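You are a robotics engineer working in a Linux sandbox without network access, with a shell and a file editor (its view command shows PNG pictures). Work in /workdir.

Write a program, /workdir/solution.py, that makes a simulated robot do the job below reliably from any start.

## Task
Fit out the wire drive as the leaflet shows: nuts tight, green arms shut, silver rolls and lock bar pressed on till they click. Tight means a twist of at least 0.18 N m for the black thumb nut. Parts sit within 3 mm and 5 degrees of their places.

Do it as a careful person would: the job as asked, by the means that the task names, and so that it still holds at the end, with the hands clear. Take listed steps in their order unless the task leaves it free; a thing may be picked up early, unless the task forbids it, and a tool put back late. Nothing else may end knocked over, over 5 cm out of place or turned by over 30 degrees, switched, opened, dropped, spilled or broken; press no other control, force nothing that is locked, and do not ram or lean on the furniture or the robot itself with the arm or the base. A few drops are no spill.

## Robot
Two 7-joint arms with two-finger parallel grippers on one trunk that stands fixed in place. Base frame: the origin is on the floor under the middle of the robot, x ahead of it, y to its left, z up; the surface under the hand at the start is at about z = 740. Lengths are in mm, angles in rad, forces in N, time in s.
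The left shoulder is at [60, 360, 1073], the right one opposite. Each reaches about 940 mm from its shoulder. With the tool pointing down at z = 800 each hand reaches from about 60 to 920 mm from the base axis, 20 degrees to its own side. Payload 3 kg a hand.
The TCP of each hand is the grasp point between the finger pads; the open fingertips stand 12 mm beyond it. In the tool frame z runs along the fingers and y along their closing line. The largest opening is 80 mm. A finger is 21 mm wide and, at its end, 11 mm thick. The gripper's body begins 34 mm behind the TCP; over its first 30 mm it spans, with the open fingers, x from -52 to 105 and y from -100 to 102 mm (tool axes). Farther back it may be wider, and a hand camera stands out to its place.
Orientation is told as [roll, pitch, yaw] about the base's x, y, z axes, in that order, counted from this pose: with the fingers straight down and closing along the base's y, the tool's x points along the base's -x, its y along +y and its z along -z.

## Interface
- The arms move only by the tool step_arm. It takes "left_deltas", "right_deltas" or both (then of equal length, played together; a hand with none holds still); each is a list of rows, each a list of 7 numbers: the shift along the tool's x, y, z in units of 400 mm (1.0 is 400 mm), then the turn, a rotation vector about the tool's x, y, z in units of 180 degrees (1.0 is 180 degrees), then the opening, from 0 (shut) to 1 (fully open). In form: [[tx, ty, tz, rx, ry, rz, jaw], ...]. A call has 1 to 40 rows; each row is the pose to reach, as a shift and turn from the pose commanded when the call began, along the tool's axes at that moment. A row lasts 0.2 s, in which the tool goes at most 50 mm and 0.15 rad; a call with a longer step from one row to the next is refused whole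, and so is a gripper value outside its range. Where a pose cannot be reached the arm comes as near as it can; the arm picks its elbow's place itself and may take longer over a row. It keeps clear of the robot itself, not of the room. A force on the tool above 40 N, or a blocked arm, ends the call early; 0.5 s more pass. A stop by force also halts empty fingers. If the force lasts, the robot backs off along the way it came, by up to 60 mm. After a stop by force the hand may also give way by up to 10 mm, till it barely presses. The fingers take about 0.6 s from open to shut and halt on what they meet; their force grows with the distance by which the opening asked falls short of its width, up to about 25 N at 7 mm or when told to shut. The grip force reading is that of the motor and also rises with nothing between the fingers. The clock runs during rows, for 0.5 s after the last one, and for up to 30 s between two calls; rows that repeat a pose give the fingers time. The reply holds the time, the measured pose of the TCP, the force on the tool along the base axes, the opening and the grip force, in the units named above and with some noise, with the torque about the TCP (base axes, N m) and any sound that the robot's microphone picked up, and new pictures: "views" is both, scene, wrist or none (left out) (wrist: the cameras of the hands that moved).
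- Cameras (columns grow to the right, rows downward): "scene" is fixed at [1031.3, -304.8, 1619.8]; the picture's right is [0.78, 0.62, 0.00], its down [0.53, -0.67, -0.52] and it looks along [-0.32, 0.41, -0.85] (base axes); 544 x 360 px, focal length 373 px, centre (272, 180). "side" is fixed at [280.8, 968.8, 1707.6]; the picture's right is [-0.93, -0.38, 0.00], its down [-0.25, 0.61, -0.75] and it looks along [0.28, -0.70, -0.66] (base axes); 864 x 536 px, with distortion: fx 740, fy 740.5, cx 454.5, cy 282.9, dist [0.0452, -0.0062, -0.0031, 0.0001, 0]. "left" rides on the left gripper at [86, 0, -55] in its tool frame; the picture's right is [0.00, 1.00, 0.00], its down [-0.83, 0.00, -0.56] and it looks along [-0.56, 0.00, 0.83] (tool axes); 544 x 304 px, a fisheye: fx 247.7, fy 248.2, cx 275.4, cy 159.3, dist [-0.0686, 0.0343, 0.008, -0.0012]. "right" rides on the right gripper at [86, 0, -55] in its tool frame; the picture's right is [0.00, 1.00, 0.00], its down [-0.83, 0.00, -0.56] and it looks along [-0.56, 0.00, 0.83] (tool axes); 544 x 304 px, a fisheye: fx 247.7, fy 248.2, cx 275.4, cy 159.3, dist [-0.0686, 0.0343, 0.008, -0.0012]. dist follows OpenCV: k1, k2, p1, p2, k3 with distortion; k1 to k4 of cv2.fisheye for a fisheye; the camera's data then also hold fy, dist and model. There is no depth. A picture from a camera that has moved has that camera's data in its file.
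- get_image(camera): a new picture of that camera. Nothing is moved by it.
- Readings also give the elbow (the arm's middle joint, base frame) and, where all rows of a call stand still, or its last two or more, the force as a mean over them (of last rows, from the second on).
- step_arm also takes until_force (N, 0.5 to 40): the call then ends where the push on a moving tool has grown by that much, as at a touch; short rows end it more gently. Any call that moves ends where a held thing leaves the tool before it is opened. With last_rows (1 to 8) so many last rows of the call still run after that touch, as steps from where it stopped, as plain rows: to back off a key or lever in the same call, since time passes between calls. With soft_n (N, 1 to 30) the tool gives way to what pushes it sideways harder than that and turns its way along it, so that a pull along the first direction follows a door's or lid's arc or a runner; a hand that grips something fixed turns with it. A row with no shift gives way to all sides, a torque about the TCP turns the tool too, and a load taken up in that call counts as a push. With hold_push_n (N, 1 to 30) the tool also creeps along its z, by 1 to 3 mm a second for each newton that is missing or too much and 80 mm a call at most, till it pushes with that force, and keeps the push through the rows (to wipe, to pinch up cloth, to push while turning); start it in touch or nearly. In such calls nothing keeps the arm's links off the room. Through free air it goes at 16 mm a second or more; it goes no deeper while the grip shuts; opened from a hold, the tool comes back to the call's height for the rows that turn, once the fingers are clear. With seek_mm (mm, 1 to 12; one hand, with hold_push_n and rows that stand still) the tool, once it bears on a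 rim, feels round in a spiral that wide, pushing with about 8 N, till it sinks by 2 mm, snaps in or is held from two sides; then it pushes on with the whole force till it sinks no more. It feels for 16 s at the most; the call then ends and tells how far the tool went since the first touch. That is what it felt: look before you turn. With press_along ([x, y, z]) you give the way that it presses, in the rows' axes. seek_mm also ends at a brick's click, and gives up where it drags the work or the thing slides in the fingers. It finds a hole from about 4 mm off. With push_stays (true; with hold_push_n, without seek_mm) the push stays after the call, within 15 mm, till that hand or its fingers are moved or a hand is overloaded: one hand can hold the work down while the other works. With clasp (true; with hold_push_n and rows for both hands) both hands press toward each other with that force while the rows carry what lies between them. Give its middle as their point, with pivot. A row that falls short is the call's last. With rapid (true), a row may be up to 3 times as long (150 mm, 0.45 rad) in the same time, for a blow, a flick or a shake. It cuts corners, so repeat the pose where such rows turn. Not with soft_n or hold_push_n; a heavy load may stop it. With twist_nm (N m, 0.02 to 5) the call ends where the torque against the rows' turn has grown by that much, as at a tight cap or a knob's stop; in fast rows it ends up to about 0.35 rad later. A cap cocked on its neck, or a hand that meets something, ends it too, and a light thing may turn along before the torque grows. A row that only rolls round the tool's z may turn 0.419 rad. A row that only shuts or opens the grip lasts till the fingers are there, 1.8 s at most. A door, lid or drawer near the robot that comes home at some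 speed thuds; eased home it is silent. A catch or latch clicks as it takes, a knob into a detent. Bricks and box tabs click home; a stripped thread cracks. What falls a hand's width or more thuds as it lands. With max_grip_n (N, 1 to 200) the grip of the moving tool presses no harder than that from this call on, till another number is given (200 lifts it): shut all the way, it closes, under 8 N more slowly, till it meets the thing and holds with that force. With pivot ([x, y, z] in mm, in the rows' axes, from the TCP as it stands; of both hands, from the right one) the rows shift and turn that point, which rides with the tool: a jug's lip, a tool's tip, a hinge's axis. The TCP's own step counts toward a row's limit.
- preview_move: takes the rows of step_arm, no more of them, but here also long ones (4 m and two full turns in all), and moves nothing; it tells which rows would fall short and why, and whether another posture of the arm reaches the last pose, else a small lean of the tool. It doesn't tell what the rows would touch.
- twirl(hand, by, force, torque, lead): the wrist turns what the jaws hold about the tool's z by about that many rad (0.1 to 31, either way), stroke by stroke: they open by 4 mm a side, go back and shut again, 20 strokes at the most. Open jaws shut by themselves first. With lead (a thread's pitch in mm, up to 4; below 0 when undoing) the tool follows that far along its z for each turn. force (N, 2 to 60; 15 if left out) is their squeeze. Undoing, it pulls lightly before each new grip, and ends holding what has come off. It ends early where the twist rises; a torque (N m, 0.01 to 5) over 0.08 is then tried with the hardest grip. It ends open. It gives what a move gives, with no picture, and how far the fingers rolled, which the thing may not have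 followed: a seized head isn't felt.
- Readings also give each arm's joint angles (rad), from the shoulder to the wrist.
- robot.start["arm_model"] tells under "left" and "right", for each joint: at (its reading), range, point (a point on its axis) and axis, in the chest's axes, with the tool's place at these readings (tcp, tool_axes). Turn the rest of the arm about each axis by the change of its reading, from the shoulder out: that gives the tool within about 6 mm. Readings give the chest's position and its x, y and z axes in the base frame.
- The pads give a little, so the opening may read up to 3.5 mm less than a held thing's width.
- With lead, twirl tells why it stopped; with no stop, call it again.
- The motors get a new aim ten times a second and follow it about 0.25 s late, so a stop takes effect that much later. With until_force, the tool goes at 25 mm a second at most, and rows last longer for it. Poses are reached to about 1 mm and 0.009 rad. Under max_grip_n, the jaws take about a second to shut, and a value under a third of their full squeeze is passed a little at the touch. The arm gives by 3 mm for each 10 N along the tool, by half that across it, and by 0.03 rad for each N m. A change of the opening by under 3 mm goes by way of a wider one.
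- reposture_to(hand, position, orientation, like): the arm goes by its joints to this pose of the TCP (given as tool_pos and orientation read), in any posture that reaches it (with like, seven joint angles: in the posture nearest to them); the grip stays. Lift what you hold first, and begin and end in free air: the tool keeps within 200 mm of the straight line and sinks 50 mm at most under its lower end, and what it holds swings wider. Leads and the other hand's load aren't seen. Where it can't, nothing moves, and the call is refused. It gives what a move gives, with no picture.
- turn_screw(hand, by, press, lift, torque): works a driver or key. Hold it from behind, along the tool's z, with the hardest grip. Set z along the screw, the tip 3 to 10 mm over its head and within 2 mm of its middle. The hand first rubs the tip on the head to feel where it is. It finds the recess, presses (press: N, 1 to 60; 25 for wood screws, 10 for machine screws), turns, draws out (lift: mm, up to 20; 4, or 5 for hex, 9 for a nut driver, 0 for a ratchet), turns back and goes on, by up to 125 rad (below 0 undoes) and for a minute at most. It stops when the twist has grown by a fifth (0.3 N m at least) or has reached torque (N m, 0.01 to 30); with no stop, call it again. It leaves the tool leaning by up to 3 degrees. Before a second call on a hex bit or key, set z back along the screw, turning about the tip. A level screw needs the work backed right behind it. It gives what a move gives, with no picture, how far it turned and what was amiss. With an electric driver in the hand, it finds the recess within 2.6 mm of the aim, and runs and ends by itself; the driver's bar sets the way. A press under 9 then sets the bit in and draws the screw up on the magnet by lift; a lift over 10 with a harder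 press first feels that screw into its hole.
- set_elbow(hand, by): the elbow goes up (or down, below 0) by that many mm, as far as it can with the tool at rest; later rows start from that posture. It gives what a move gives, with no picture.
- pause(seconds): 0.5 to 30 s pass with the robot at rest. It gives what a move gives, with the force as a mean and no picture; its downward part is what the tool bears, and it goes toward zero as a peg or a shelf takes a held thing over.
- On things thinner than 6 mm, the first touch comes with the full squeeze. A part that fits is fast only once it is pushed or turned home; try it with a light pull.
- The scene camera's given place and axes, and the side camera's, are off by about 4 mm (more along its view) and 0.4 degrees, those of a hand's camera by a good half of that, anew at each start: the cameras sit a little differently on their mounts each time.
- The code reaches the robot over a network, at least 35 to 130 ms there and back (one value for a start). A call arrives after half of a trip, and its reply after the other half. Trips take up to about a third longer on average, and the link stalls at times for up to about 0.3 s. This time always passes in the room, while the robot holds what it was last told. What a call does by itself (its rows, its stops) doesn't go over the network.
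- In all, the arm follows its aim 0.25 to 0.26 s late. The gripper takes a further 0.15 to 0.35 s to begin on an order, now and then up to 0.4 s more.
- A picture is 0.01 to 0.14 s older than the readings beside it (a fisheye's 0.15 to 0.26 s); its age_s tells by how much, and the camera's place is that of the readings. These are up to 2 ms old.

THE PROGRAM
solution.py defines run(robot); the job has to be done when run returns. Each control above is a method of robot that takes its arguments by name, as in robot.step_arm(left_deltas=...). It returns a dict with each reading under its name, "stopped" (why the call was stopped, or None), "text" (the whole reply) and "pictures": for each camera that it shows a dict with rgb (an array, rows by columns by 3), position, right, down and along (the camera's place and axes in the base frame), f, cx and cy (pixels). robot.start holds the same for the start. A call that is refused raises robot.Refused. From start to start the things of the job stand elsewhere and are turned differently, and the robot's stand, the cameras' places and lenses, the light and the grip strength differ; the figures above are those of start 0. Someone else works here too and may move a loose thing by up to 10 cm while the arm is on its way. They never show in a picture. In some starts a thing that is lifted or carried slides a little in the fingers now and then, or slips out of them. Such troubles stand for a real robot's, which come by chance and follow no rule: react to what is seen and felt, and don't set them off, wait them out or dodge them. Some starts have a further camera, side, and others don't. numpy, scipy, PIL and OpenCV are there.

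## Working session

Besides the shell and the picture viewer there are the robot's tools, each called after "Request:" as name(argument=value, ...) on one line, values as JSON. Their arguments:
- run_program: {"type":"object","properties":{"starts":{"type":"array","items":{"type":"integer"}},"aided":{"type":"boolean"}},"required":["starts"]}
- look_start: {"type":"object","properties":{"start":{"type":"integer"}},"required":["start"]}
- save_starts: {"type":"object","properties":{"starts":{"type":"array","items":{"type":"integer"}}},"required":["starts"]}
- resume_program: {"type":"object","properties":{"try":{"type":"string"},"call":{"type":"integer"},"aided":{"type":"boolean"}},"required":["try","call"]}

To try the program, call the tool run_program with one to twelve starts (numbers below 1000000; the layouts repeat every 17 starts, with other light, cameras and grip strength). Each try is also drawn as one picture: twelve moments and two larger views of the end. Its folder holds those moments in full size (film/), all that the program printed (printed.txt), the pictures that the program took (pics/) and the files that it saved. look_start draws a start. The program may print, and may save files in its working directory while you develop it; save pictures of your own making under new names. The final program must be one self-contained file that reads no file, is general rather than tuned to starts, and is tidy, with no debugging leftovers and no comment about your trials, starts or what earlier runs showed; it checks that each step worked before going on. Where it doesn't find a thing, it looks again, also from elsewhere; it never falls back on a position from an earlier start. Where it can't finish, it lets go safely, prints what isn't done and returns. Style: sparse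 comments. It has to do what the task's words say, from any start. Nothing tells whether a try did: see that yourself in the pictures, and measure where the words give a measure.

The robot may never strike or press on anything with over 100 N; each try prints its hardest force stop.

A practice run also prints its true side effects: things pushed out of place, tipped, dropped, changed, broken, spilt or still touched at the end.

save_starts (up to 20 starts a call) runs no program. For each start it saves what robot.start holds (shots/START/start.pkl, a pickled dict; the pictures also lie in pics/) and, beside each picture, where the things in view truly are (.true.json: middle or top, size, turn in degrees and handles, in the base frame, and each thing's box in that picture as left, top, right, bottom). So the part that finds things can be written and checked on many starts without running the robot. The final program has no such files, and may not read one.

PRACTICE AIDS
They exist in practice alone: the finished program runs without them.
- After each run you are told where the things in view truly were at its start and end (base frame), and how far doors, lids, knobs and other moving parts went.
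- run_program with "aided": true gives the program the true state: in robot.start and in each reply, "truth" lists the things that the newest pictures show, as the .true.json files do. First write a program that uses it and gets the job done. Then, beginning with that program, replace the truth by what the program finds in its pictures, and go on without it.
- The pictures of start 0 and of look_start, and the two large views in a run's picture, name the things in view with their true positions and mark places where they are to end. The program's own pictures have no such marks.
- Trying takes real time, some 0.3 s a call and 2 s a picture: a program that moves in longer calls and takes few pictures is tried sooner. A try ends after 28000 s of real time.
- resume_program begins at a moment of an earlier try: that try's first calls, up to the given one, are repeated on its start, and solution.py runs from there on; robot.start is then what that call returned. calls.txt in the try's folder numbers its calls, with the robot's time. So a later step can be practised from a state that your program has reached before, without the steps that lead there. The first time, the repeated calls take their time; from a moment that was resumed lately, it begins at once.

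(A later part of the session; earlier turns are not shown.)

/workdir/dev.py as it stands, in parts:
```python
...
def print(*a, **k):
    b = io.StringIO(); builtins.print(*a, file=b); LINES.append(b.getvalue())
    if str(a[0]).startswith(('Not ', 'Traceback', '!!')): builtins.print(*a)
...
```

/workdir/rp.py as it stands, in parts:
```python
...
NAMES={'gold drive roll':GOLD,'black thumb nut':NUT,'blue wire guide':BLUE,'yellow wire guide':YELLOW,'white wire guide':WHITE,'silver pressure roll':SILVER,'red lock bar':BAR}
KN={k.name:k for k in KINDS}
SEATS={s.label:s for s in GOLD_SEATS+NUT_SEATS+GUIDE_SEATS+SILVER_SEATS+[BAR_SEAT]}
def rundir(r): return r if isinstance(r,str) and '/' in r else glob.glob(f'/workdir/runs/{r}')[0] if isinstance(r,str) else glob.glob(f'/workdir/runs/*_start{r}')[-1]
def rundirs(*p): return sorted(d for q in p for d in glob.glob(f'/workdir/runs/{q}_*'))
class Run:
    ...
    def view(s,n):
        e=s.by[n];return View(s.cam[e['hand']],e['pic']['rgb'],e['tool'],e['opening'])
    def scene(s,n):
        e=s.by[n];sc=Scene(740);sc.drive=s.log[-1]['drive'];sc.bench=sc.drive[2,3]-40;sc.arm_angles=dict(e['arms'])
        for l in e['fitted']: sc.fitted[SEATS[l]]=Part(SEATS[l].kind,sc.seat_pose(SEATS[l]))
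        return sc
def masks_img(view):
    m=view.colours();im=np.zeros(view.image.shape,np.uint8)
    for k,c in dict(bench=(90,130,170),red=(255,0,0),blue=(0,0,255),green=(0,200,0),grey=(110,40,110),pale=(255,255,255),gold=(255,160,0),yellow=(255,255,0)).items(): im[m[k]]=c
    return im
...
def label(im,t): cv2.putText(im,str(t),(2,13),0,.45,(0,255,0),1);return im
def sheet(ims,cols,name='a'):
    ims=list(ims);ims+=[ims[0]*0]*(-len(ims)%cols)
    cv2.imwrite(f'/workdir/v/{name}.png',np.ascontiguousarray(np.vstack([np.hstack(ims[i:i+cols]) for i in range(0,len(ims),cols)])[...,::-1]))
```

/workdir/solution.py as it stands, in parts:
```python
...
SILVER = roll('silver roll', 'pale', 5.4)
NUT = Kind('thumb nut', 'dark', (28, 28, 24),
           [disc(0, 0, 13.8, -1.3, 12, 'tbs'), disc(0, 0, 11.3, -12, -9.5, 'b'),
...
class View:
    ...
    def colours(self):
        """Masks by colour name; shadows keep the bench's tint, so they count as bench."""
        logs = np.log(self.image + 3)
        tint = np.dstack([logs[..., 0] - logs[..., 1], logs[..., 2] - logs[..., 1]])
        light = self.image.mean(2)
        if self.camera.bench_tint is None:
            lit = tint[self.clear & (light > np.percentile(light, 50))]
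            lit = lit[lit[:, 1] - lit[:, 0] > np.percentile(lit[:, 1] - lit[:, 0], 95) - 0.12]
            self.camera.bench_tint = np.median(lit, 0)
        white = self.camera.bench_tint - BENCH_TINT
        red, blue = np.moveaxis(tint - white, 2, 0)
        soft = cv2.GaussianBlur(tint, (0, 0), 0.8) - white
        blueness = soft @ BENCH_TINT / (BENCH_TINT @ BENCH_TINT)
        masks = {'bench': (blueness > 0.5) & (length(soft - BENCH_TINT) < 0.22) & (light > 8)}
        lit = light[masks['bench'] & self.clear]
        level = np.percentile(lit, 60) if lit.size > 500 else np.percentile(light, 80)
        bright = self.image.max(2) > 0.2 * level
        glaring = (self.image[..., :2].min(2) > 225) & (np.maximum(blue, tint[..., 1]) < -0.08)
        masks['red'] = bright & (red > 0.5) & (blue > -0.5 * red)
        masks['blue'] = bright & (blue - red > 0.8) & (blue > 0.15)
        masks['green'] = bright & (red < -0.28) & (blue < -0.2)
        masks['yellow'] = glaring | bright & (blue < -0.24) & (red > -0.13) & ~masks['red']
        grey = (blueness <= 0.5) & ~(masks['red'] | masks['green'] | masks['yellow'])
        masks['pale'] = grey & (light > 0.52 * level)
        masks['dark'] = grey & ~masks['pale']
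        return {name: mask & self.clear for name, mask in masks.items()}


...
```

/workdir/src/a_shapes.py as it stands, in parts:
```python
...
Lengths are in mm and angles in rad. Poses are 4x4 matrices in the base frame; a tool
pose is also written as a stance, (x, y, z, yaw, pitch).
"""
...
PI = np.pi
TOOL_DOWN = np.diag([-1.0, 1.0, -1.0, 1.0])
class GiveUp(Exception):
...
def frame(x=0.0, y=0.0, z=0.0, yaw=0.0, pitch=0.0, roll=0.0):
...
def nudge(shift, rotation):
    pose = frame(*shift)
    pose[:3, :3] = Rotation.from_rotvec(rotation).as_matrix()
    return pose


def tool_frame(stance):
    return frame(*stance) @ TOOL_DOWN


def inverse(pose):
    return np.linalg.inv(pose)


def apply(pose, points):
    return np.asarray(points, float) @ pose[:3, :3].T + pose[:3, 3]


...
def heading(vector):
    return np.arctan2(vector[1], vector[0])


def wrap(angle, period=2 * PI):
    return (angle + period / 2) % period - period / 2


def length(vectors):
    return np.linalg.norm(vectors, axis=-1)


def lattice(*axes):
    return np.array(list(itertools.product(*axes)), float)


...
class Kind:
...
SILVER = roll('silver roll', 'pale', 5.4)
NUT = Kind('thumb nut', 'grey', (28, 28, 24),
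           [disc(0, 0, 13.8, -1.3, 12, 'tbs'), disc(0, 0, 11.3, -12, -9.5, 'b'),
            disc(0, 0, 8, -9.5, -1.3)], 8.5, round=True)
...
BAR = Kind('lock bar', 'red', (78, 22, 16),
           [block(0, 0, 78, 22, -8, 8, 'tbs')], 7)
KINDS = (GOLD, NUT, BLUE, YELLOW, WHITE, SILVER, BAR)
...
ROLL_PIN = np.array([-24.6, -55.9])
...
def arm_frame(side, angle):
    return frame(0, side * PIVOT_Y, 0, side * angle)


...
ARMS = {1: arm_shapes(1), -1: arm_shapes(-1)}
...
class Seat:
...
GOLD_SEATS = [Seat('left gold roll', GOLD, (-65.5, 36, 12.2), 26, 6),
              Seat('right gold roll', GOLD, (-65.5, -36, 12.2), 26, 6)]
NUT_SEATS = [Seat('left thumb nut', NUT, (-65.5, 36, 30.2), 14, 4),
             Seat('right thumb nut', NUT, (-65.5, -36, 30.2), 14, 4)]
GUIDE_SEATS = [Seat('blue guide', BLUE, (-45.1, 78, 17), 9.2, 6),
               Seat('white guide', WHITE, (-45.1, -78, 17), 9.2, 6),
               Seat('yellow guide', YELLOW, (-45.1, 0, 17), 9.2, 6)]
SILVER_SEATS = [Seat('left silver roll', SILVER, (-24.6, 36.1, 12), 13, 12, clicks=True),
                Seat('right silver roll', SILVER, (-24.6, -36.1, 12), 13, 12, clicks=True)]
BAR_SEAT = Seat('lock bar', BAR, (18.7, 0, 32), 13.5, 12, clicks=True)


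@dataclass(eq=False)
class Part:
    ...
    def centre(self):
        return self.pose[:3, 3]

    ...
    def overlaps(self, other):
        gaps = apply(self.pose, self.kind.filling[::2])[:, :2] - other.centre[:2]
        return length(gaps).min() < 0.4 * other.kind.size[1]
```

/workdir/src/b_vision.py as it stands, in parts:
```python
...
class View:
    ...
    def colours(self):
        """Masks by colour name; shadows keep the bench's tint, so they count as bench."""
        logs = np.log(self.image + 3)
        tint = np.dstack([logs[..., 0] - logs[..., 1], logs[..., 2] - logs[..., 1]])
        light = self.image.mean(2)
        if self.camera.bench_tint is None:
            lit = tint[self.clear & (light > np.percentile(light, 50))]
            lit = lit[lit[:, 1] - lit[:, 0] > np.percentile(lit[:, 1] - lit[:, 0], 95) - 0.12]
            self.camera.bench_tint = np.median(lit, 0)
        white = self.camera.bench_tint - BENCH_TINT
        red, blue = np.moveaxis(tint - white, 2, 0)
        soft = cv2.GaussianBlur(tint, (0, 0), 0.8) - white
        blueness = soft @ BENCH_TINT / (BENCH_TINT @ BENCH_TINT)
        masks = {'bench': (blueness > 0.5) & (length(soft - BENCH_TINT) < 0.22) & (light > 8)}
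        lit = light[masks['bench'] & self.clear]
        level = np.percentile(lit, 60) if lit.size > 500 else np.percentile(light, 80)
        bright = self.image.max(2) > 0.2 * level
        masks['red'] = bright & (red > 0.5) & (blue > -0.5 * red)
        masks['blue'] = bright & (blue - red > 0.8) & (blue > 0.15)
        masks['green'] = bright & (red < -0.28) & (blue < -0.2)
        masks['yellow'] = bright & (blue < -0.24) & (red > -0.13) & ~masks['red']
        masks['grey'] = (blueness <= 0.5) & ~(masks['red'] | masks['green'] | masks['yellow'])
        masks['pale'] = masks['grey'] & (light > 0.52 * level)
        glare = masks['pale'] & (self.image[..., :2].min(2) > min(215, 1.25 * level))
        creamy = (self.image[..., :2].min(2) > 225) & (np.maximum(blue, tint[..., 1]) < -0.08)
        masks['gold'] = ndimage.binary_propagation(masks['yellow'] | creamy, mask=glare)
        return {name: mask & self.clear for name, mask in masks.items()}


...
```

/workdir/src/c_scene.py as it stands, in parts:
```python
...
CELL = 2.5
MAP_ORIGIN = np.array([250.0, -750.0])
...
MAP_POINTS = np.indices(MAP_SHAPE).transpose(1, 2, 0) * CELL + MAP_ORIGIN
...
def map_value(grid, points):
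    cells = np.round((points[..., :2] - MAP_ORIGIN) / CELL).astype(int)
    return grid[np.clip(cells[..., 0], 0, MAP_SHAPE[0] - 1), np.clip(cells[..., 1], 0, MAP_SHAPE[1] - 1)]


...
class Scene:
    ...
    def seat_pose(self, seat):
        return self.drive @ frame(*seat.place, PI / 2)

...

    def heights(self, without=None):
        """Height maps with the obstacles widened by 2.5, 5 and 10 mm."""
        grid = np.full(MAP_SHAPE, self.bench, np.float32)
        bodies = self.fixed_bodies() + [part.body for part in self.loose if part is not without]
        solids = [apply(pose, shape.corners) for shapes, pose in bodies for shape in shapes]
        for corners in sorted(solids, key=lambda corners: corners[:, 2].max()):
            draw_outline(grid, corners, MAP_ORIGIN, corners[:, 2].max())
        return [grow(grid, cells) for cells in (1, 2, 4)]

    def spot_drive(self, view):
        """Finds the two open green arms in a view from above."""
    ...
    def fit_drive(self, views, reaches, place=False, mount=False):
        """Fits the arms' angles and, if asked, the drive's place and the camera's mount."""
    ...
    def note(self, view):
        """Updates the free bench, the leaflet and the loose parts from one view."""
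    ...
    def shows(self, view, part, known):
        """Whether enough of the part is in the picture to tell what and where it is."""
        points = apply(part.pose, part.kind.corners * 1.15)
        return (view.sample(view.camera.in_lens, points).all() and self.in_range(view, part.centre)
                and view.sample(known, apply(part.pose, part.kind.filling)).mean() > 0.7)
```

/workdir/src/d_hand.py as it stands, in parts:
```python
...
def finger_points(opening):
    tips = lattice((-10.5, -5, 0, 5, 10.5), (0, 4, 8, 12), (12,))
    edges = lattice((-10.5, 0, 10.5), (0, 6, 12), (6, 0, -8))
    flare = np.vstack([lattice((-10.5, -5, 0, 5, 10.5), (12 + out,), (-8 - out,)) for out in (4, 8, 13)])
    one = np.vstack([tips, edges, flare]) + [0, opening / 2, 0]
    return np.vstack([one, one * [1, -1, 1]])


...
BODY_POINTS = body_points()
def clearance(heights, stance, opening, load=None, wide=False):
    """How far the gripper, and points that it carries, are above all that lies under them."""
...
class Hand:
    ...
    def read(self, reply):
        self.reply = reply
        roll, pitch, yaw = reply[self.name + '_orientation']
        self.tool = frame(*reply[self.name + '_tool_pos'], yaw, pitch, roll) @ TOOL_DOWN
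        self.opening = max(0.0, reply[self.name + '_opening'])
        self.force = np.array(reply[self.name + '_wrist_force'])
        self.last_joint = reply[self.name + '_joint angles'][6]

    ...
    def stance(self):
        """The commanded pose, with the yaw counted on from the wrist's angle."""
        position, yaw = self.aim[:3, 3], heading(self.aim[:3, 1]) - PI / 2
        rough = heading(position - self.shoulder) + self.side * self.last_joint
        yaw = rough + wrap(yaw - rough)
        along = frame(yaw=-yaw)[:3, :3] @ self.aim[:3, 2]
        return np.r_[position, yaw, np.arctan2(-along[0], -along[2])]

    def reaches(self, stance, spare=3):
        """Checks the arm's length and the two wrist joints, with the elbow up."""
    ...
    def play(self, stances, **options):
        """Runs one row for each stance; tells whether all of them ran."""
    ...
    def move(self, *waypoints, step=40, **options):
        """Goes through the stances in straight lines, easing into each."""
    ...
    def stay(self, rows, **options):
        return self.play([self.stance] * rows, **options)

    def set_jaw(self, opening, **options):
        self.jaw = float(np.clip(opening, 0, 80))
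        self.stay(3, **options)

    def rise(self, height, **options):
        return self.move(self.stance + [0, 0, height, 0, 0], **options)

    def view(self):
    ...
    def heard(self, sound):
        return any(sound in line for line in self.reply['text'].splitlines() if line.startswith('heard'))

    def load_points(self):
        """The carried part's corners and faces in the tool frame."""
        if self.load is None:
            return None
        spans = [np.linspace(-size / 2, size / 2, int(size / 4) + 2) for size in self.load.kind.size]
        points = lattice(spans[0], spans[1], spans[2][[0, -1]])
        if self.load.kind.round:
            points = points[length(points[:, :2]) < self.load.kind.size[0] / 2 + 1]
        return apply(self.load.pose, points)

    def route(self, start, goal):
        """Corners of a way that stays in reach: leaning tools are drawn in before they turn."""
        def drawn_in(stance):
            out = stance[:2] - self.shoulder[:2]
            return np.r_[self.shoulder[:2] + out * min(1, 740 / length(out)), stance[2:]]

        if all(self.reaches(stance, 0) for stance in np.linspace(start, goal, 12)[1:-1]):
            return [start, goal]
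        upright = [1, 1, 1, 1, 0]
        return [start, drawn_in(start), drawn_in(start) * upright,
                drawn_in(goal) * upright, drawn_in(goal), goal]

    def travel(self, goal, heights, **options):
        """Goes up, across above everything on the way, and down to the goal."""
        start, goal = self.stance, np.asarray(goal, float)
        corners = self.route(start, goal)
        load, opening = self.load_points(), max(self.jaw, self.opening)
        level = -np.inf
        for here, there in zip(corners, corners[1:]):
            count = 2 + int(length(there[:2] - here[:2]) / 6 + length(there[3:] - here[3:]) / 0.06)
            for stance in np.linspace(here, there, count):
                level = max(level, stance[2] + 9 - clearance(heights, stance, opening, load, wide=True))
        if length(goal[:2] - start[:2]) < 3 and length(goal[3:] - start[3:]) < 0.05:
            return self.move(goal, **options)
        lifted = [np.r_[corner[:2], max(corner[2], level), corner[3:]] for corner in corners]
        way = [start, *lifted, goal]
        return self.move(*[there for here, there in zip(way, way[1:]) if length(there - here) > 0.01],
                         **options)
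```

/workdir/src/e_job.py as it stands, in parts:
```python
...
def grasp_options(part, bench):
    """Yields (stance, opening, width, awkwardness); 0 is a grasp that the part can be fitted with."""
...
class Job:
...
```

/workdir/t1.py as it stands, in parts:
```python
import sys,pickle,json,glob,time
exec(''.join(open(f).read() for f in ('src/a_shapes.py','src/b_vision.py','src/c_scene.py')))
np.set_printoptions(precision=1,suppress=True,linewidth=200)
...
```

View /workdir/v/a.png

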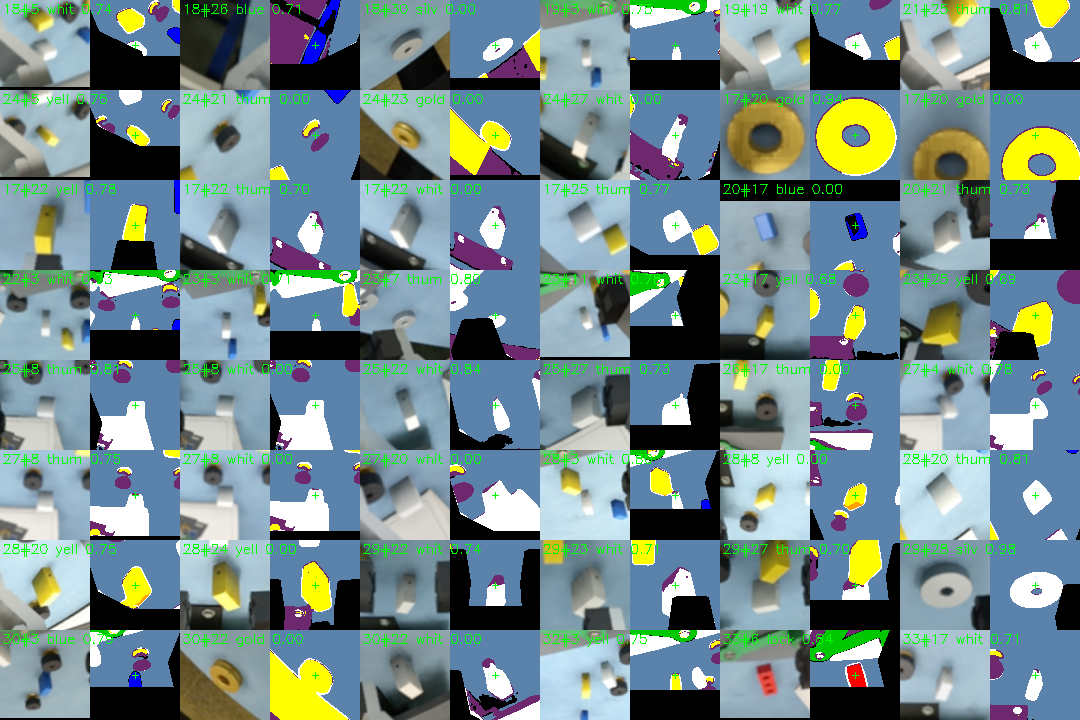

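```bash
cd /workdir && python3 - <<'E'
s=open('src/b_vision.py').read()
s=s.replace("""        masks['grey'] = (blueness <= 0.5) & ~(masks['red'] | masks['green'] | masks['yellow'])
        masks['pale'] = masks['grey'] & (light > 0.52 * level)
""","""        grey = (blueness <= 0.5) & ~(masks['red'] | masks['green'] | masks['yellow'])
        masks['dark'], masks['pale'] = grey & (light < 0.72 * level), grey & (light > 0.52 * level)
""")
open('src/b_vision.py','w').write(s)
s=open('src/a_shapes.py').read()
s=s.replace("Kind('thumb nut', 'grey'","Kind('thumb nut', 'dark'")
open('src/a_shapes.py','w').write(s)
s=open('src/c_scene.py').read()
s=s.replace("part.kind.filling)).mean() > 0.7)","part.kind.filling)).mean() > 0.85)")
open('src/c_scene.py','w').write(s)
E
sed -i 's/grey=(110/dark=(110/' rp.py
cat >> rp.py <<'E'
class FakeRobot:
    def __init__(s,start=0): s.start=pickle.load(open(f'/workdir/shots/{start}/start.pkl','rb'))
def truth_parts(R):
    T={}
    for e in R.log:
        for t in e['truth']:
            if t['name'] in NAMES: T[tuple(np.round(t['centre']))]=t
    return [Part(NAMES[t['name']],frame(*t['centre'],np.radians(t['yaw']))) for t in T.values()]
def job_from(R,upto=14):
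    job=Job(FakeRobot());sc=job.scene=R.scene(R.log[0]['n']);fp=sc.find_parts;sc.find_parts=lambda *a:[]
    for e in R.log:
        if e['n']<upto: sc.note(R.view(e['n']))
    sc.find_parts=fp;sc.loose=truth_parts(R);return job
def map_img(job,part=None,stances=(),z=3):
    sc=job.scene;h=sc.heights()[0]-sc.bench
    im=cv2.applyColorMap(np.clip(h*2.5,0,255).astype(np.uint8),cv2.COLORMAP_VIRIDIS)[...,::-1].copy();im[sc.free&(h<1)]=(90,90,120)
    im=cv2.resize(im,None,fx=z,fy=z,interpolation=0)
    for st,op in stances:
        for P,c in ((finger_points(op),(255,0,0)),(BODY_POINTS,(255,255,255))):
            for q in ((apply(tool_frame(st),P)[:,:2]-MAP_ORIGIN)/CELL+.5)*z: cv2.circle(im,(int(q[1]),int(q[0])),1,c,-1)
    return im[110*z:340*z,170*z:500*z][::-1,::-1].copy()
E
cat > t8.py <<'E'
from rp import *
ims=[]
for s,xy in [(22,(864,200)),(27,(898,-193)),(30,(939,241)),(33,(944,286))]:
    R=Run(s);job=job_from(R);sc=job.scene
    lf=[t for e in R.log for t in e['truth'] if t['name']=='leaflet'][:1]
    print(s,'leaflet est',apply(sc.leaflet[0][1],[(96,*sc.leaflet[0][0][0].outline[:,1].mean(keepdims=True),0)]),np.ptp(sc.leaflet[0][0][0].outline[:,1]),np.degrees(heading(sc.leaflet[0][1][:3,0]))-90,[(t['centre'],t['yaw']) for t in lf])
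    part=min(sc.loose,key=lambda p:length(p.centre[:2]-xy));H=sc.heights(without=part);res=[]
    for st,op,w,awk in grasp_options(part,sc.bench):
        for h in (job.left,job.right):
            if h.reaches(st): res.append((clearance(H,st,op-6),awk,h.name,st,op))
    res.sort(key=lambda r:-r[0]);print(len(res))
    for r in res[:4]: print('   ',round(r[0],1),round(r[1],2),*r[2:])
    ims.append(label(map_img(job,part,[(r[3],r[4]) for r in res[:1]],2),s))
sheet(ims,2)
E
python3 t8.py
```

```text
22 leaflet est [[1046.32   50.36  739.4 ]] 432.5 -79.11380189251432 [([1041.0, 51.0, 873.0], -79.0)]
77
    -0.5 0.2 left [864.   200.   760.5    0.17  -0.2 ] 42.0
    -3.0 0.2 left [864.   200.   760.5    0.35  -0.2 ] 42.0
    -3.0 0.2 left [864.   200.   760.5    0.52  -0.2 ] 42.0
    -3.9 0.35 left [864.   200.   760.5   -0.7   -0.35] 42.0
27 leaflet est [[991.45  87.2  739.49]] 427.5 -88.85408440973832 [([987.0, 88.0, 873.0], -89.0)]
5
    -94.5 1.93 right [ 898.   -193.    757.88    2.5     0.8 ] 63.63095040161449
    -94.5 2.23 right [ 894.87 -175.27  757.88    2.5     0.8 ] 63.63095040161449
    -94.5 2.23 right [ 901.13 -210.73  757.88    2.5     0.8 ] 63.63095040161449
    -106.4 2.07 right [ 901.13 -210.73  757.9     2.5     0.65] 63.63095040161449
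30 leaflet est [[980.81 -24.44 739.47]] 435.0 -92.29183118052326 [([977.0, -23.0, 873.0], -92.0)]
3
    -49.5 1.2 left [939.   241.   769.    -3.48   0.8 ] 42.74504302427074
    -54.2 0.9 left [939.   241.   769.    -3.28   0.8 ] 38.0
    -85.9 1.2 left [939.   241.   769.    -3.08   0.8 ] 42.74504302427074
33 leaflet est [[1037.19  -40.02  739.38]] 430.0 -103.1780292880089 [([1034.0, -39.0, 873.0], -103.0)]
0
```

View /workdir/v/a.png

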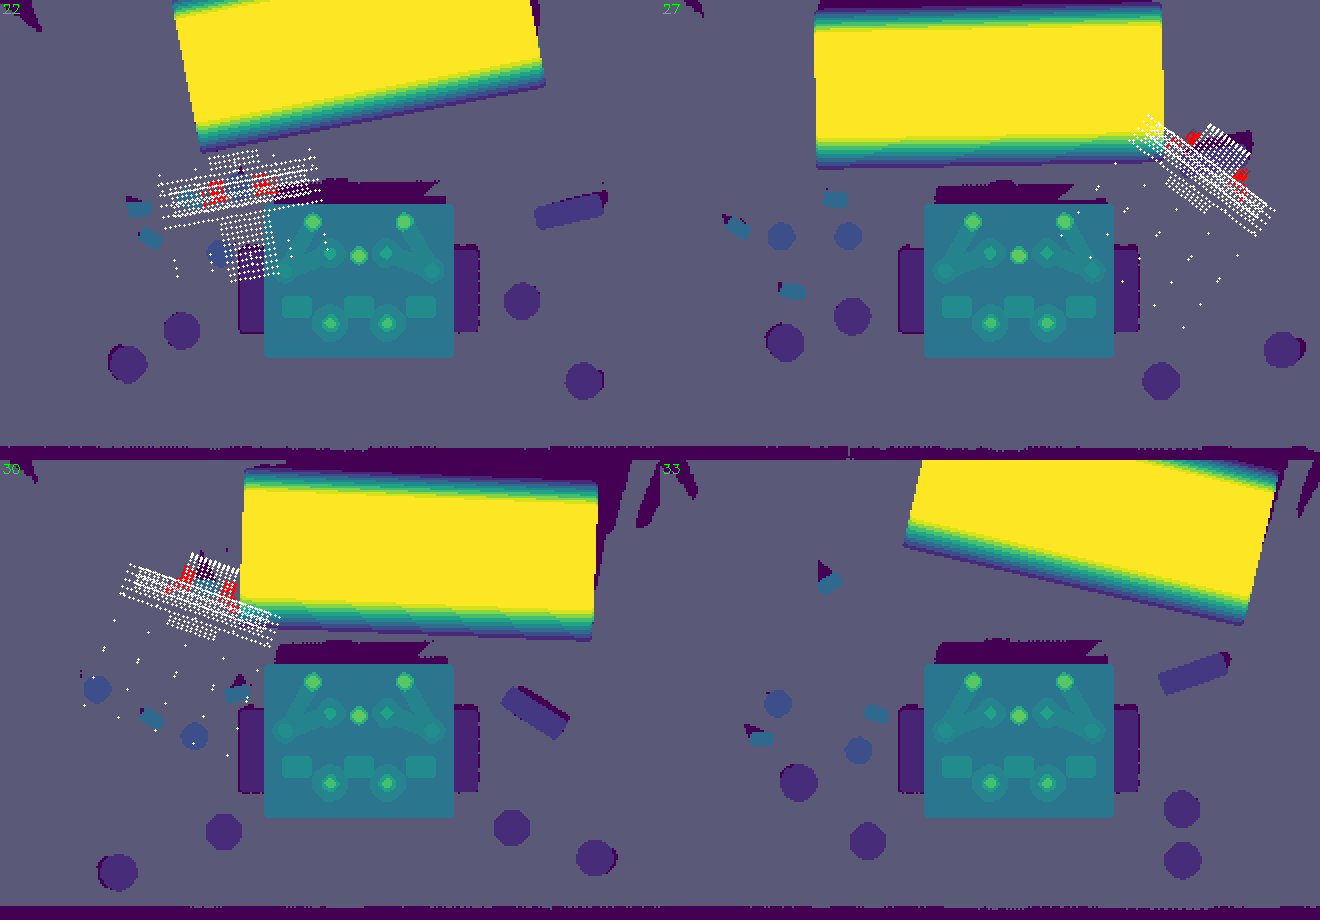

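```bash
cd /workdir && cat > t9.py <<'E'
from rp import *
for s,name,xy in [(18,'gold',(704,237)),(24,'silver',(687,-237)),(17,'gold',(670,233)),(29,'silver',(716,-233))]:
    R=Run(s);last=None
    for e in R.log:
        c=sorted([tuple(t['centre'][:2]) for t in e['truth'] if name in t['name'] and length(np.array(t['centre'][:2])-xy)<101])
        if c and c!=last and e['n']>15: print(s,e['n'],e['hand'],e['ctx'],e['tool'][:3,3],c)
        last=c or last
E
python3 t9.py; grep -E "^#(19|20|21) " runs/017_start17/log.txt | cut -c1-170;  grep -E "^#(26|27|28|29) " runs/017_start29/log.txt | cut -c1-170
```

```text
18 20 left hover gold roll [704.2 236.4 819.3] [(698.0, 307.0)]
24 28 right hover silver roll [ 687.7 -237.9  819.8] [(633.0, -312.0)]
17 20 left hover gold roll [670.4 232.4 819.8] [(621.0, 275.0), (651.0, 325.0)]
17 21 left hover gold roll [651.5 325.1 820.8] [(610.0, 283.0), (651.0, 325.0)]
29 28 right hover silver roll [ 716.6 -234.3  820.4] [(734.0, -170.0)]
29 29 right hover lock bar [ 832.3 -196.4  822.1] [(741.0, -143.0)]
#19 92 r _collect>look_from>go>park>travel>move  p[429.1, -519.8, 999.1] o[-0.002, 0.002, 0.002] j80.1 F[-0.6, 0.7, 0.6]  
#20 95 l _collect>look_from>go>travel>move {'views': 'wrist'} p[670.4, 232.4, 819.8] o[0.004, -0.004, -0.873] j53.9 F[0.3, 0.2, -0.3]  
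#21 98 l _collect>look_from>go>travel>move {'views': 'wrist'} p[651.5, 325.1, 820.8] o[0.004, -0.004, -0.873] j53.9 F[0.6, 0.3, -0.1]  
#26 115 l _collect>look_from>go>travel>move {'views': 'wrist'} p[615.2, -163.8, 819.3] o[-0.002, -0.002, -0.876] j54.0 F[0.3, 1.0, -0.1]  
#27 122 l _collect>look_from>go>travel>move {'views': 'wrist'} p[713.6, 356.9, 825.6] o[-0.002, -0.002, -0.876] j41.9 F[0.0, 0.4, 0.0]  
#28 127 r _collect>look_from>go>travel>move {'views': 'wrist'} p[716.6, -234.3, 820.4] o[0.0, 0.002, 0.874] j54.2 F[0.0, -0.1, 0.5]  
#29 130 r _collect>look_from>go>travel>move {'views': 'wrist'} p[832.3, -196.4, 822.1] o[-0.003, -0.002, 1.605] j36.2 F[-0.7, 0.3, -0.5]  
```

```bash
cd /workdir && python3 - <<'E'
s=open('src/a_shapes.py').read()
s=s.replace("(x, y, z, yaw, pitch).","(x, y, z, yaw, pitch, roll).")
s=s.replace('''def tool_frame(stance):''','''def stance_at(x, y, z, yaw=0.0, pitch=0.0, roll=0.0):
    return np.array([x, y, z, yaw, pitch, roll], float)


def raised(stance, height):
    return stance + stance_at(0, 0, height)


def tool_frame(stance):''')
s=s.replace('''BAR_SEAT = Seat('lock bar', BAR, (18.7, 0, 32), 13.5, 12, clicks=True)
''','''BAR_SEAT = Seat('lock bar', BAR, (18.7, 0, 32), 13.5, 12, clicks=True)
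SEATS = GOLD_SEATS + NUT_SEATS + GUIDE_SEATS + SILVER_SEATS + [BAR_SEAT]
''')
open('src/a_shapes.py','w').write(s)

s=open('src/d_hand.py').read()
s=s.replace('''        position, yaw = self.aim[:3, 3], heading(self.aim[:3, 1]) - PI / 2
        rough = heading(position - self.shoulder) + self.side * self.last_joint
        yaw = rough + wrap(yaw - rough)
        along = frame(yaw=-yaw)[:3, :3] @ self.aim[:3, 2]
        return np.r_[position, yaw, np.arctan2(-along[0], -along[2])]
''','''        position = self.aim[:3, 3]
        yaw, pitch, roll = Rotation.from_matrix((self.aim @ TOOL_DOWN)[:3, :3]).as_euler('ZYX')
        rough = heading(position - self.shoulder) + self.side * self.last_joint
        return stance_at(*position, rough + wrap(yaw - rough), pitch, roll)
''')
s=s.replace('''        return self.move(self.stance + [0, 0, height, 0, 0], **options)
''','''        return self.move(raised(self.stance, height), **options)

    def press(self, force, **options):
        """Pushes along the fingers, then takes the load off; tells whether anything snapped."""
        self.stay(4, hold_push_n=force, **options)
        snapped = self.heard('snap')
        self.rise(np.clip(0.3 * self.force[2], 0.1, 5))
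        self.aim = self.tool
        return snapped
''')
a=s.index("    def load_points");b=s.index("    def route")
s=s[:a]+'''    def clearance(self, heights, stance):
        load = self.load and apply(self.load.pose, self.load.kind.filling)
        return clearance(heights, stance, max(self.jaw, self.opening), load, wide=True)

    def drawn_in(self, stance, reach=740):
        out = stance[:2] - self.shoulder[:2]
        return np.r_[self.shoulder[:2] + out * min(1, reach / length(out)), stance[2:]]

'''+s[b:]
a=s.index("        def drawn_in(stance):");b=s.index("        if all(self.reaches")
s=s[:a]+s[b:]
s=s.replace('''        upright = [1, 1, 1, 1, 0]
        return [start, drawn_in(start), drawn_in(start) * upright,
                drawn_in(goal) * upright, drawn_in(goal), goal]
''','''        first, last = self.drawn_in(start), self.drawn_in(goal)
        return [start, first, stance_at(*first[:4]), stance_at(*last[:4]), last, goal]
''')
s=s.replace("        load, opening = self.load_points(), max(self.jaw, self.opening)\n","")
s=s.replace("clearance(heights, stance, opening, load, wide=True))","self.clearance(heights, stance))")
open('src/d_hand.py','w').write(s)

s=open('src/c_scene.py').read()
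s=s.replace('''    def heights(self''','''    def missing(self, kind):
        return (sum(seat.kind is kind and seat not in self.fitted for seat in SEATS)
                - sum(part.kind is kind for part in self.loose))

    def heights(self''')
open('src/c_scene.py','w').write(s)
E
cat > src/e_job.py <<'E'


# ---------------------------------------------------------------- planning grasps

@dataclass(eq=False)
class Grasp:
    hand: Hand
    stance: np.ndarray
    final: bool
    cost: float
    opening: float = 0.0


def grasp_options(part, leaning):
    """Yields stances with their awkwardness; a part can be fitted with a grasp of 0."""
    kind = part.kind
    if kind.round:
        turns = [(yaw, 0) for yaw in np.arange(0, PI, PI / 18)]
    else:
        limit = PI / 4 if kind is BAR else PI / 2
        turns = [(heading(part.pose[:3, 0]) + skew, min(1.5 * abs(skew), 0.1 + 1.5 * (PI / 2 - abs(skew))))
                 for skew in np.arange(-5, 7) * PI / 12 if abs(skew) < limit + 0.01]
    shifts = (0, -20, 20) if kind is BAR else (0,)
    leans = [(0, 0, 0)]
    if leaning:
        leans = itertools.product((0, -0.1, 0.1, -0.2, 0.2, -0.35, 0.35, -0.5, 0.5, 0.65, 0.8),
                                  (0, -0.15, 0.15, -0.3, 0.3, -0.45, 0.45), (0, 4))
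    for (pitch, roll, lift), (yaw, skewed), shift in itertools.product(leans, turns, shifts):
        if abs(roll) < kind.size[2] / 70 and np.hypot(pitch, roll) < 0.85:
            centre = apply(part.pose, (shift, 0, 0)) + [0, 0, kind.grip_height + lift]
            awkward = abs(pitch) + 1.5 * abs(roll) + lift / 20 + abs(shift) / 80 + skewed
            for half_turns in range(-2, 3):
                yield stance_at(*centre, yaw + half_turns * PI, pitch, roll), awkward


def fit_fingers(grasp, part, bench):
    """Sets the grasp's opening and keeps its tips off the bench; tells whether the pads get a hold."""
    body = apply(part.pose, part.kind.filling)
    sweep = apply(inverse(tool_frame(grasp.stance)), np.vstack([body - [0, 0, t] for t in (0, 6, 12, 18)]))
    between = sweep[(np.abs(sweep[:, 0]) < 14) & (sweep[:, 2] < 14)]
    grasp.opening = min(80.0, 2 * np.abs(between[:, 1]).max(initial=0) + 14)
    lowest = apply(tool_frame(grasp.stance), finger_points(grasp.opening))[:, 2].min()
    grasp.stance[2] += max(0, bench + 2.5 - lowest)
    tips = apply(tool_frame(grasp.stance), lattice((0,), np.array([-0.5, 0.5]) * part.kind.size[1], (12,)))
    return grasp.opening < 80 and tips[:, 2].max() < body[:, 2].max() - 4.5


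# ---------------------------------------------------------------- the job

class Job:
    def __init__(self, robot):
        self.robot = robot
        self.left, self.right = Hand(robot, 'left'), Hand(robot, 'right')
        self.scene = Scene(bench=740.0)
        self.failed_grasps = []

    # ---- looking

    def over_drive(self, x, y, z, yaw=0.0, pitch=0.0):
        drive = self.scene.drive
        return stance_at(*apply(drive, (x, y, z)), heading(drive[:3, 0]) + yaw, pitch)

    def parking(self, hand):
        return stance_at(430, hand.side * 520, self.scene.bench + 260)

    def park(self, hand):
        if length(hand.stance[:3] - self.parking(hand)[:3]) > 30:
            hand.travel(self.parking(hand), self.scene.heights())

    def go(self, hand, stance, **options):
        """Travels to the stance, with the other hand out of the way."""
        self.park(self.right if hand is self.left else self.left)
        return hand.travel(stance, self.scene.heights(), **options)

    def look_from(self, hand, stance):
        lacking = 10 - hand.clearance(self.scene.heights(), stance)
        self.go(hand, raised(stance, max(lacking, 0)), views='wrist')
        return hand.view()

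    def find_drive(self):
        scene, left = self.scene, self.left
        self.right.move(self.parking(self.right))
        for x, y in ((640, 80), (560, 330), (560, -120), (480, 80), (700, 330)):
            left.move(stance_at(x, y, scene.bench + 270), views='wrist')
            view = left.view()
            if scene.spot_drive(view) and scene.fit_drive([view], (6, 4, 2), place=True) > 0.5:
                break
            scene.drive = left.camera.bench_tint = None
        else:
            raise GiveUp('the drive was not found')
        scene.note(view)
        stances = [(-10, 0, 115, 1.2, 0), (-50, 0, 130, 0, -0.35), (-80, 0, 110, 0, 0.35),
                   (-20, 30, 105, -PI / 2, 0), (-40, 10, 120, -2.7, -0.2)]
        views = [view] + [self.look_from(left, self.over_drive(*stance)) for stance in stances]
        if scene.fit_drive(views, (8, 5, 3, 2, 2), place=True, mount=True) < 0.6:
            raise GiveUp('the drive could not be measured')
        scene.loose, scene.paper_edge = [], scene.paper_edge[:0]
        for view in views:
            scene.note(view)

    def lookouts(self):
        places = [(-130, 250), (10, 250), (-130, -200), (0, -200), (0, -370), (-130, -370),
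                  (-230, 30), (-130, 420), (10, 420)]
        stances = [self.over_drive(x, y, 160) for x, y in places]
        stances += [self.over_drive(x, side * 260, 150, -side * PI / 2) for side in (1, -1) for x in (-120, 20)]
        stances += [self.over_drive(20, 60, 130, yaw) for yaw in (-1.2, 1.2)]
        stances += [self.over_drive(-130, y, 140, -2.8) for y in (0, 250)]
        return [(self.left if stance[1] > 0 else self.right, stance) for stance in stances]

    def lookouts_over(self, spot):
        hand = self.left if spot[1] > -40 else self.right
        return [(hand, hand.drawn_in(stance_at(*spot[:2], self.scene.bench + 150, hand.side * yaw), 770))
                for yaw in (0, -1.4, -2.8, 1.3)]

    def search(self, lookouts, found):
        """Looks from one place after another until found() holds."""
        for hand, stance in lookouts:
            if not found() and hand.reaches(stance):
                self.scene.note(self.look_from(hand, stance))

    def survey(self):
        scene, lookouts = self.scene, self.lookouts
        self.find_drive()
        self.search(lookouts()[:2], lambda: False)
        view = self.look_from(self.right, self.over_drive(-70, -40, 130, 0.6))
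        scene.fit_drive([view], (10, 6, 3, 2), mount=True)
        self.search(lookouts()[2:4], lambda: False)
        self.search(lookouts()[4:], lambda: all(scene.missing(kind) <= 0 for kind in KINDS))

    # ---- fetching

    def plan_grasp(self, part, heights, leaning):
        options = []
        for stance, awkward in grasp_options(part, leaning):
            for hand in (self.left, self.right) if leaning else (self.left,):
                final = hand is self.left and awkward == 0
                twist = hand.side * (stance[3] - heading(stance[:3] - hand.shoulder))
                if -3.5 < twist < 1.9 and (final or leaning):
                    cost = awkward + (0 if final else 1) + 0.03 * abs(stance[3] + hand.side * 0.8)
                    options.append(Grasp(hand, stance.copy(), final, cost))
        best = None
        for grasp in sorted(options, key=lambda grasp: grasp.cost):
            if best and grasp.cost >= best.cost:
                break
            if any(grasp.hand is failed.hand and length(grasp.stance[:2] - failed.stance[:2]) < 8
                   and length(grasp.stance[3:] - failed.stance[3:]) < 0.3 for failed in self.failed_grasps):
                continue
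            if not (grasp.hand.reaches(grasp.stance) and fit_fingers(grasp, part, self.scene.bench)):
                continue
            for spare, wide, extra in ((0, True, 0), (0, False, 0.2), (6, False, 0.5)):
                if clearance(heights, grasp.stance, grasp.opening - spare, wide=wide) > 1:
                    grasp.opening -= spare
                    grasp.cost += extra
                    best = grasp if not best or grasp.cost < best.cost else best
                    break
        return best

    def grasp_for(self, part):
        heights = self.scene.heights(without=part)
        return self.plan_grasp(part, heights, False) or self.plan_grasp(part, heights, True)

    def confirm(self, part, grasp):
        """Looks at the part from close by; returns it anew if it lies where it was last seen."""
        scene = self.scene
        grasp.hand.jaw = grasp.opening
        hover = raised(grasp.stance, 20)
        hover[:3] -= 45 * tool_frame(hover)[:3, 2]
        around = self.lookouts_over(part.centre)
        for hand, stance in [(grasp.hand, hover)] + around:
            for new in scene.note(self.look_from(hand, stance)):
                if new.overlaps(part) or part.overlaps(new):
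                    scene.loose = [old for old in scene.loose if not old.overlaps(new)] + [new]
                    return new if new.kind is part.kind and length(new.centre - part.centre) < 3.5 else None
            if part not in scene.loose:
                break
        scene.loose = [old for old in scene.loose if old is not part]
        self.search(around, lambda: scene.missing(part.kind) <= 0)
        return None

    def fetch(self, kind):
        """Ends with a part of this kind held squarely in the upright left hand."""
        def plans():
            return [(part, grasp) for part in self.scene.loose
                    if part.kind is kind and (grasp := self.grasp_for(part))]

        for _ in range(12):
            choice = plans()
            if not choice:
                self.search(self.lookouts(), plans)
                choice = plans()
            if not choice:
                raise GiveUp(f'no {kind.name} was found within reach')
            part = self.confirm(*min(choice, key=lambda plan: plan[1].cost - plan[0].score))
            grasp = part and self.grasp_for(part)
            if grasp and self.pick(part, grasp):
                if grasp.final:
                    return
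                self.bring_closer(grasp)
        raise GiveUp(f'the {kind.name} could not be picked up')

    def pick(self, part, grasp):
        hand = grasp.hand
        hand.jaw = grasp.opening
        self.scene.loose.remove(part)
        over = raised(grasp.stance, 12 + part.kind.size[2] / 2)
        over[2] = max(over[2], grasp.stance[2] + 20)
        down = self.go(hand, over) and hand.move(grasp.stance, step=4, until_force=6)
        if down:
            hand.set_jaw(0, views='wrist')
        narrow = part.kind.size[1]
        if not down or not narrow - 4 < hand.opening < (narrow + 2 if grasp.final else grasp.opening - 4):
            self.failed_grasps.append(grasp)
            self.scene.loose.append(part)
            hand.set_jaw(grasp.opening)
            hand.rise(45)
            return False
        # The pads centre the part and turn it square to themselves.
        held = inverse(hand.tool) @ part.pose
        across = np.argmax(np.abs(held[1, :2])) if hand.opening > narrow + 4 and part.kind is not BAR else 1
        normal = held[:3, :2] @ held[1, :2] if part.kind.round else held[:3, across] * np.sign(held[1, across])
        held = nudge((0, 0, 0), Rotation.align_vectors([(0, 1, 0)], [normal])[0].as_rotvec()) @ held
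        held[1, 3] = 0
        hand.load = Part(part.kind, held)
        return True

    def holding(self, hand):
        if hand.load and hand.opening < hand.load.kind.size[1] - 5:
            hand.load = None
        return hand.load is not None

    def free_spot(self, grasp):
        """A stance that sets the load down where the left hand can take it, or else nearer."""
        scene, hand = self.scene, grasp.hand
        heights = scene.heights()
        bare = ndimage.binary_closing(scene.free, iterations=3) & (heights[0] < scene.bench + 1)
        room = ndimage.distance_transform_edt(bare) * CELL
        spots = MAP_POINTS[::6, ::6][room[::6, ::6] > hand.load.kind.size[0] / 2 + 22]
        beyond = np.maximum(length(spots - self.left.shoulder[:2]) - 765, 0)
        costs = length(spots - grasp.stance[:2]) + 4 * beyond - np.minimum(map_value(room, spots), 70)
        level = stance_at(0, 0, 0, *grasp.stance[3:5])
        points = np.vstack([apply(hand.load.pose, hand.load.kind.corners), finger_points(hand.opening + 10)])
        level[2] = scene.bench - apply(tool_frame(level), points)[:, 2].min()
        fallback = None
        for spot in spots[np.argsort(costs)][:250]:
            for turn in (0, -0.4, 0.4, -0.8, 0.8):
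                stance = level + stance_at(*spot, 0, turn)
                if not hand.reaches(stance) or clearance(heights, stance, hand.opening + 10, wide=True) < -0.5:
                    continue
                placed = Part(hand.load.kind, tool_frame(stance) @ hand.load.pose)
                if self.plan_grasp(placed, heights, False):
                    return stance
                fallback = stance if fallback is None else fallback
                break
        if fallback is None:
            raise GiveUp(f'there is no room to set the {hand.load.kind.name} down')
        return fallback

    def bring_closer(self, grasp):
        hand, stance = grasp.hand, self.free_spot(grasp)
        self.go(hand, raised(stance, 8), views='wrist')
        if self.holding(hand):
            hand.move(raised(stance, -5), step=2, until_force=3)
            pose = hand.tool @ hand.load.pose
            rest = frame(*pose[:2, 3], self.scene.bench + hand.load.kind.size[2] / 2, heading(pose[:3, 0]))
            self.scene.loose.append(Part(hand.load.kind, rest, 0.7))
        self.release(hand, 10)

    def release(self, hand, gap):
        hand.load = None
        hand.set_jaw(hand.opening + gap)
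        hand.rise(40)

    # ---- fitting

    def seating_stance(self, seat, yaw):
        """The stance that brings the load to its place."""
        offset = apply(tool_frame(stance_at(0, 0, 0, yaw)), self.left.load.centre)
        return stance_at(*self.scene.seat_pose(seat)[:3, 3] - offset, yaw)

    def seating_yaw(self, seat):
        hand, heights = self.left, self.scene.heights()
        along = heading(self.scene.seat_pose(seat)[:3, 0])
        yaws = along + np.arange(-2 * PI, PI, PI / 12 if seat.kind.round else PI)

        def merit(yaw):
            stance, opening = self.seating_stance(seat, yaw), hand.opening + 8
            room = sum(min(clearance(heights, stance, opening, wide=wide), 2) for wide in (False, True))
            return 100 * hand.reaches(stance) + room - 0.1 * abs(yaw - hand.stance[3])

        return max(yaws, key=merit)

    def insert(self, seat):
        """Brings the load home; tells whether it got there."""
        hand = self.left
        home = self.seating_stance(seat, self.seating_yaw(seat))
        self.go(hand, raised(home, seat.lead_in + 6), views='wrist')
        if not self.holding(hand):
            return False
        home[2] += 6 * (seat.kind is NUT)
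        hand.move(raised(home, -2), step=2.5, until_force=4)
        clicked = hand.heard('snap')
        if hand.tool[2, 3] > home[2] + 2:
            clicked |= hand.press(4)
        if hand.tool[2, 3] > home[2] + 2:
            clicked |= hand.press(max(8, seat.push), seek_mm=4)
        clicked |= hand.press(seat.push)
        print('   DEPTH', seat.label, hand.tool[:3, 3] - home[:3], clicked)
        return hand.tool[2, 3] < home[2] + 2 and (clicked or not seat.clicks)

    def tighten(self):
        hand = self.left
        for _ in range(6):
            hand.read(self.robot.twirl(hand=hand.name, by=31, force=15, torque=0.27, lead=1.0))
            hand.aim, hand.jaw = hand.tool, min(80.0, hand.opening)
            if 'torque asked' in (hand.reply['stopped'] or ''):
                return True
            hand.move(stance_at(*hand.stance[:4]))
        return False

    def fit(self, seat):
        hand = self.left
        for _ in range(4):
            self.fetch(seat.kind)
            if self.insert(seat) and (seat.kind is not NUT or self.tighten()):
                self.release(hand, 8)
                self.scene.fitted[seat] = Part(seat.kind, self.scene.seat_pose(seat))
                hand.view()
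                return
            if self.holding(hand):
                hand.rise(seat.lead_in + 8)
                self.bring_closer(Grasp(hand, hand.stance, True, 0))
        raise GiveUp(f'the {seat.label} would not go on')

    def pusher(self, side, angle, yaw, pitch):
        """The stance at which the shut fingertips touch the back of an arm's roll pin."""
        pin = ROLL_PIN * [1, side]
        behind = pin + side * np.array([-pin[1], pin[0]]) * 15.5 / length(pin)
        return stance_at(*apply(self.scene.drive @ arm_frame(side, angle), (*behind, 23)), yaw, pitch)

    def shut_arm(self, side):
        hand, scene = self.left, self.scene
        yaw = heading(scene.drive[:3, 0]) - 0.3
        for _ in range(3):
            angle = scene.arm_angles[side]
            pitch = next((pitch for pitch in (0, -0.1, -0.17, -0.25)
                          if hand.reaches(self.pusher(side, angle + 0.1, yaw, pitch))), -0.3)
            start = self.pusher(side, angle + 0.1, yaw, pitch)
            hand.jaw = 0
            self.go(hand, raised(start, 26))
            if hand.move(start, step=5, until_force=6):
                angles = np.r_[np.arange(angle + 0.1, 0.06, -0.06), np.arange(0.06, -0.09, -0.015)]
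                hand.play([self.pusher(side, at, yaw, pitch) for at in angles], until_force=6)
                hand.move(self.pusher(side, 0.07, yaw, pitch), step=3)
                scene.arm_angles[side] = 0.0
            hand.rise(40)
            hand.jaw = 80
            scene.fit_drive([self.look_from(hand, self.over_drive(-10, side * 30, 100, -PI / 2))], (6, 3, 2))
            if abs(scene.arm_angles[side]) < 0.025:
                return
        raise GiveUp('an arm would not shut')

    def do(self):
        self.survey()
        for seat in GOLD_SEATS + NUT_SEATS + GUIDE_SEATS:
            self.fit(seat)
        for side in ARMS:
            self.shut_arm(side)
        for seat in SILVER_SEATS + [BAR_SEAT]:
            self.fit(seat)
        self.look_from(self.left, self.over_drive(-40, 0, 130))
        self.park(self.left)


def run(robot):
    job = Job(robot)
    try:
        job.do()
    except GiveUp as reason:
        print('Not finished:', reason)
E
sed -i 's/^SEATS={s.label/SEATN={s.label/; s/SEATS\[l\]/SEATN[l]/g' rp.py
cat > t8.py <<'E'
from rp import *
ims=[]
for d in rundirs('016','017'):
    R=Run(d);job=job_from(R);sc=job.scene
    for kind in KINDS:
      for part in [p for p in sc.loose if p.kind is kind]:
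        t=time.time();g=job.grasp_for(part)
        if not g or g.cost>1.1:
            print(d[-2:],kind.name,part.centre[:2],'%.0f'%np.degrees(heading(part.pose[:3,0])),g and (g.hand.name,g.stance,round(g.opening),round(g.cost,2)),'%.1fs'%(time.time()-t))
            if g and g.cost>1.7: ims.append(label(map_img(job,part,[(g.stance,g.opening)],2)[:330],d[-2:]))
      sc.loose=[p for p in sc.loose if p.kind is not kind]
sheet(ims,2)
E
python3 t8.py 2>&1 | cut -c1-200
```

```text
18 thumb nut [841. 194.] -119 ('left', array([841.  , 194.  , 760.5 ,  -1.75,   0.  ,   0.15]), 47, np.float64(1.25)) 0.4s
18 white guide [825. 296.] -88 ('left', array([825.  , 296.  , 769.  ,   0.03,   0.  ,   0.  ]), 38, np.float64(1.13)) 0.3s
19 yellow guide [911. 292.] -117 ('left', array([911.  , 292.  , 769.  ,  -0.47,  -0.5 ,   0.  ]), 38, np.float64(1.61)) 0.3s
21 lock bar [ 797. -130.] -123 ('right', array([ 797.  , -130.  ,  759.  ,    0.99,    0.  ,    0.  ]), 36, np.float64(1.21)) 0.2s
24 lock bar [ 907. -193.] -118 ('right', array([ 897.61, -210.66,  757.4 ,    0.82,   -0.5 ,    0.  ]), 46, np.float64(2.14)) 0.3s
17 gold roll [621. 275.] -108 None 3.2s
17 gold roll [610. 283.] -105 ('left', array([610.  , 283.  , 755.25,  -0.7 ,   0.1 ,   0.  ]), 49, np.float64(1.6)) 2.1s
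17 thumb nut [898. 238.] -95 ('left', array([898.  , 238.  , 760.5 ,  -0.17,  -0.35,   0.  ]), 43, np.float64(1.37)) 0.4s
17 lock bar [ 821. -116.] -112 ('right', array([ 821.  , -116.  ,  756.11,    1.19,   -0.2 ,    0.  ]), 36, np.float64(1.21)) 0.2s
22 thumb nut [864. 200.] -92 ('left', array([864.  , 200.  , 764.5 ,   0.35,  -0.2 ,   0.  ]), 43, np.float64(1.43)) 0.6s
22 white guide [848. 261.] -114 ('left', array([848.  , 261.  , 769.  ,  -0.42,   0.  ,   0.  ]), 38, np.float64(1.11)) 0.3s
23 blue guide [861. 351.] -120 ('left', array([861.  , 351.  , 769.  ,  -2.09,   0.1 ,   0.  ]), 26, np.float64(1.14)) 0.2s
25 white guide [830. 233.] -93 ('left', array([830.  , 233.  , 769.  ,  -0.05,   0.  ,   0.  ]), 38, np.float64(1.12)) 0.3s
25 lock bar [ 814. -181.] -90 ('right', array([ 814.  , -181.  ,  757.97,    1.57,    0.  ,   -0.15]), 40, np.float64(1.25)) 0.2s
26 white guide [861. 286.] -85 ('left', array([861.  , 286.  , 769.  ,   0.09,  -0.1 ,   0.  ]), 38, np.float64(1.23)) 0.2s
26 lock bar [ 883. -206.] -56 ('right', array([ 883.  , -206.  ,  760.89,   -0.72,   -0.2 ,    0.15]), 49, np.float64(1.86)) 0.3s
27 white guide [849. 279.] -96 ('left', array([849. , 279. , 769. ,  -0.1,   0. ,   0. ]), 38, np.float64(1.12)) 0.3s
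27 lock bar [ 898. -193.] -80 None 0.6s
30 yellow guide [939. 241.] -98 None 0.7s
32 blue guide [860. 417.] -118 ('left', array([860.  , 417.  , 769.  ,  -2.06,   0.1 ,   0.  ]), 26, np.float64(1.14)) 0.3s
33 yellow guide [944. 286.] -59 ('left', array([944.  , 286.  , 769.  ,  -2.6 ,   0.8 ,   0.15]), 42, np.float64(2.18)) 0.4s
33 lock bar [ 831. -168.] -71 ('right', array([ 824.49, -149.09,  758.54,    1.9 ,    0.  ,   -0.15]), 40, np.float64(1.51)) 0.3s
```

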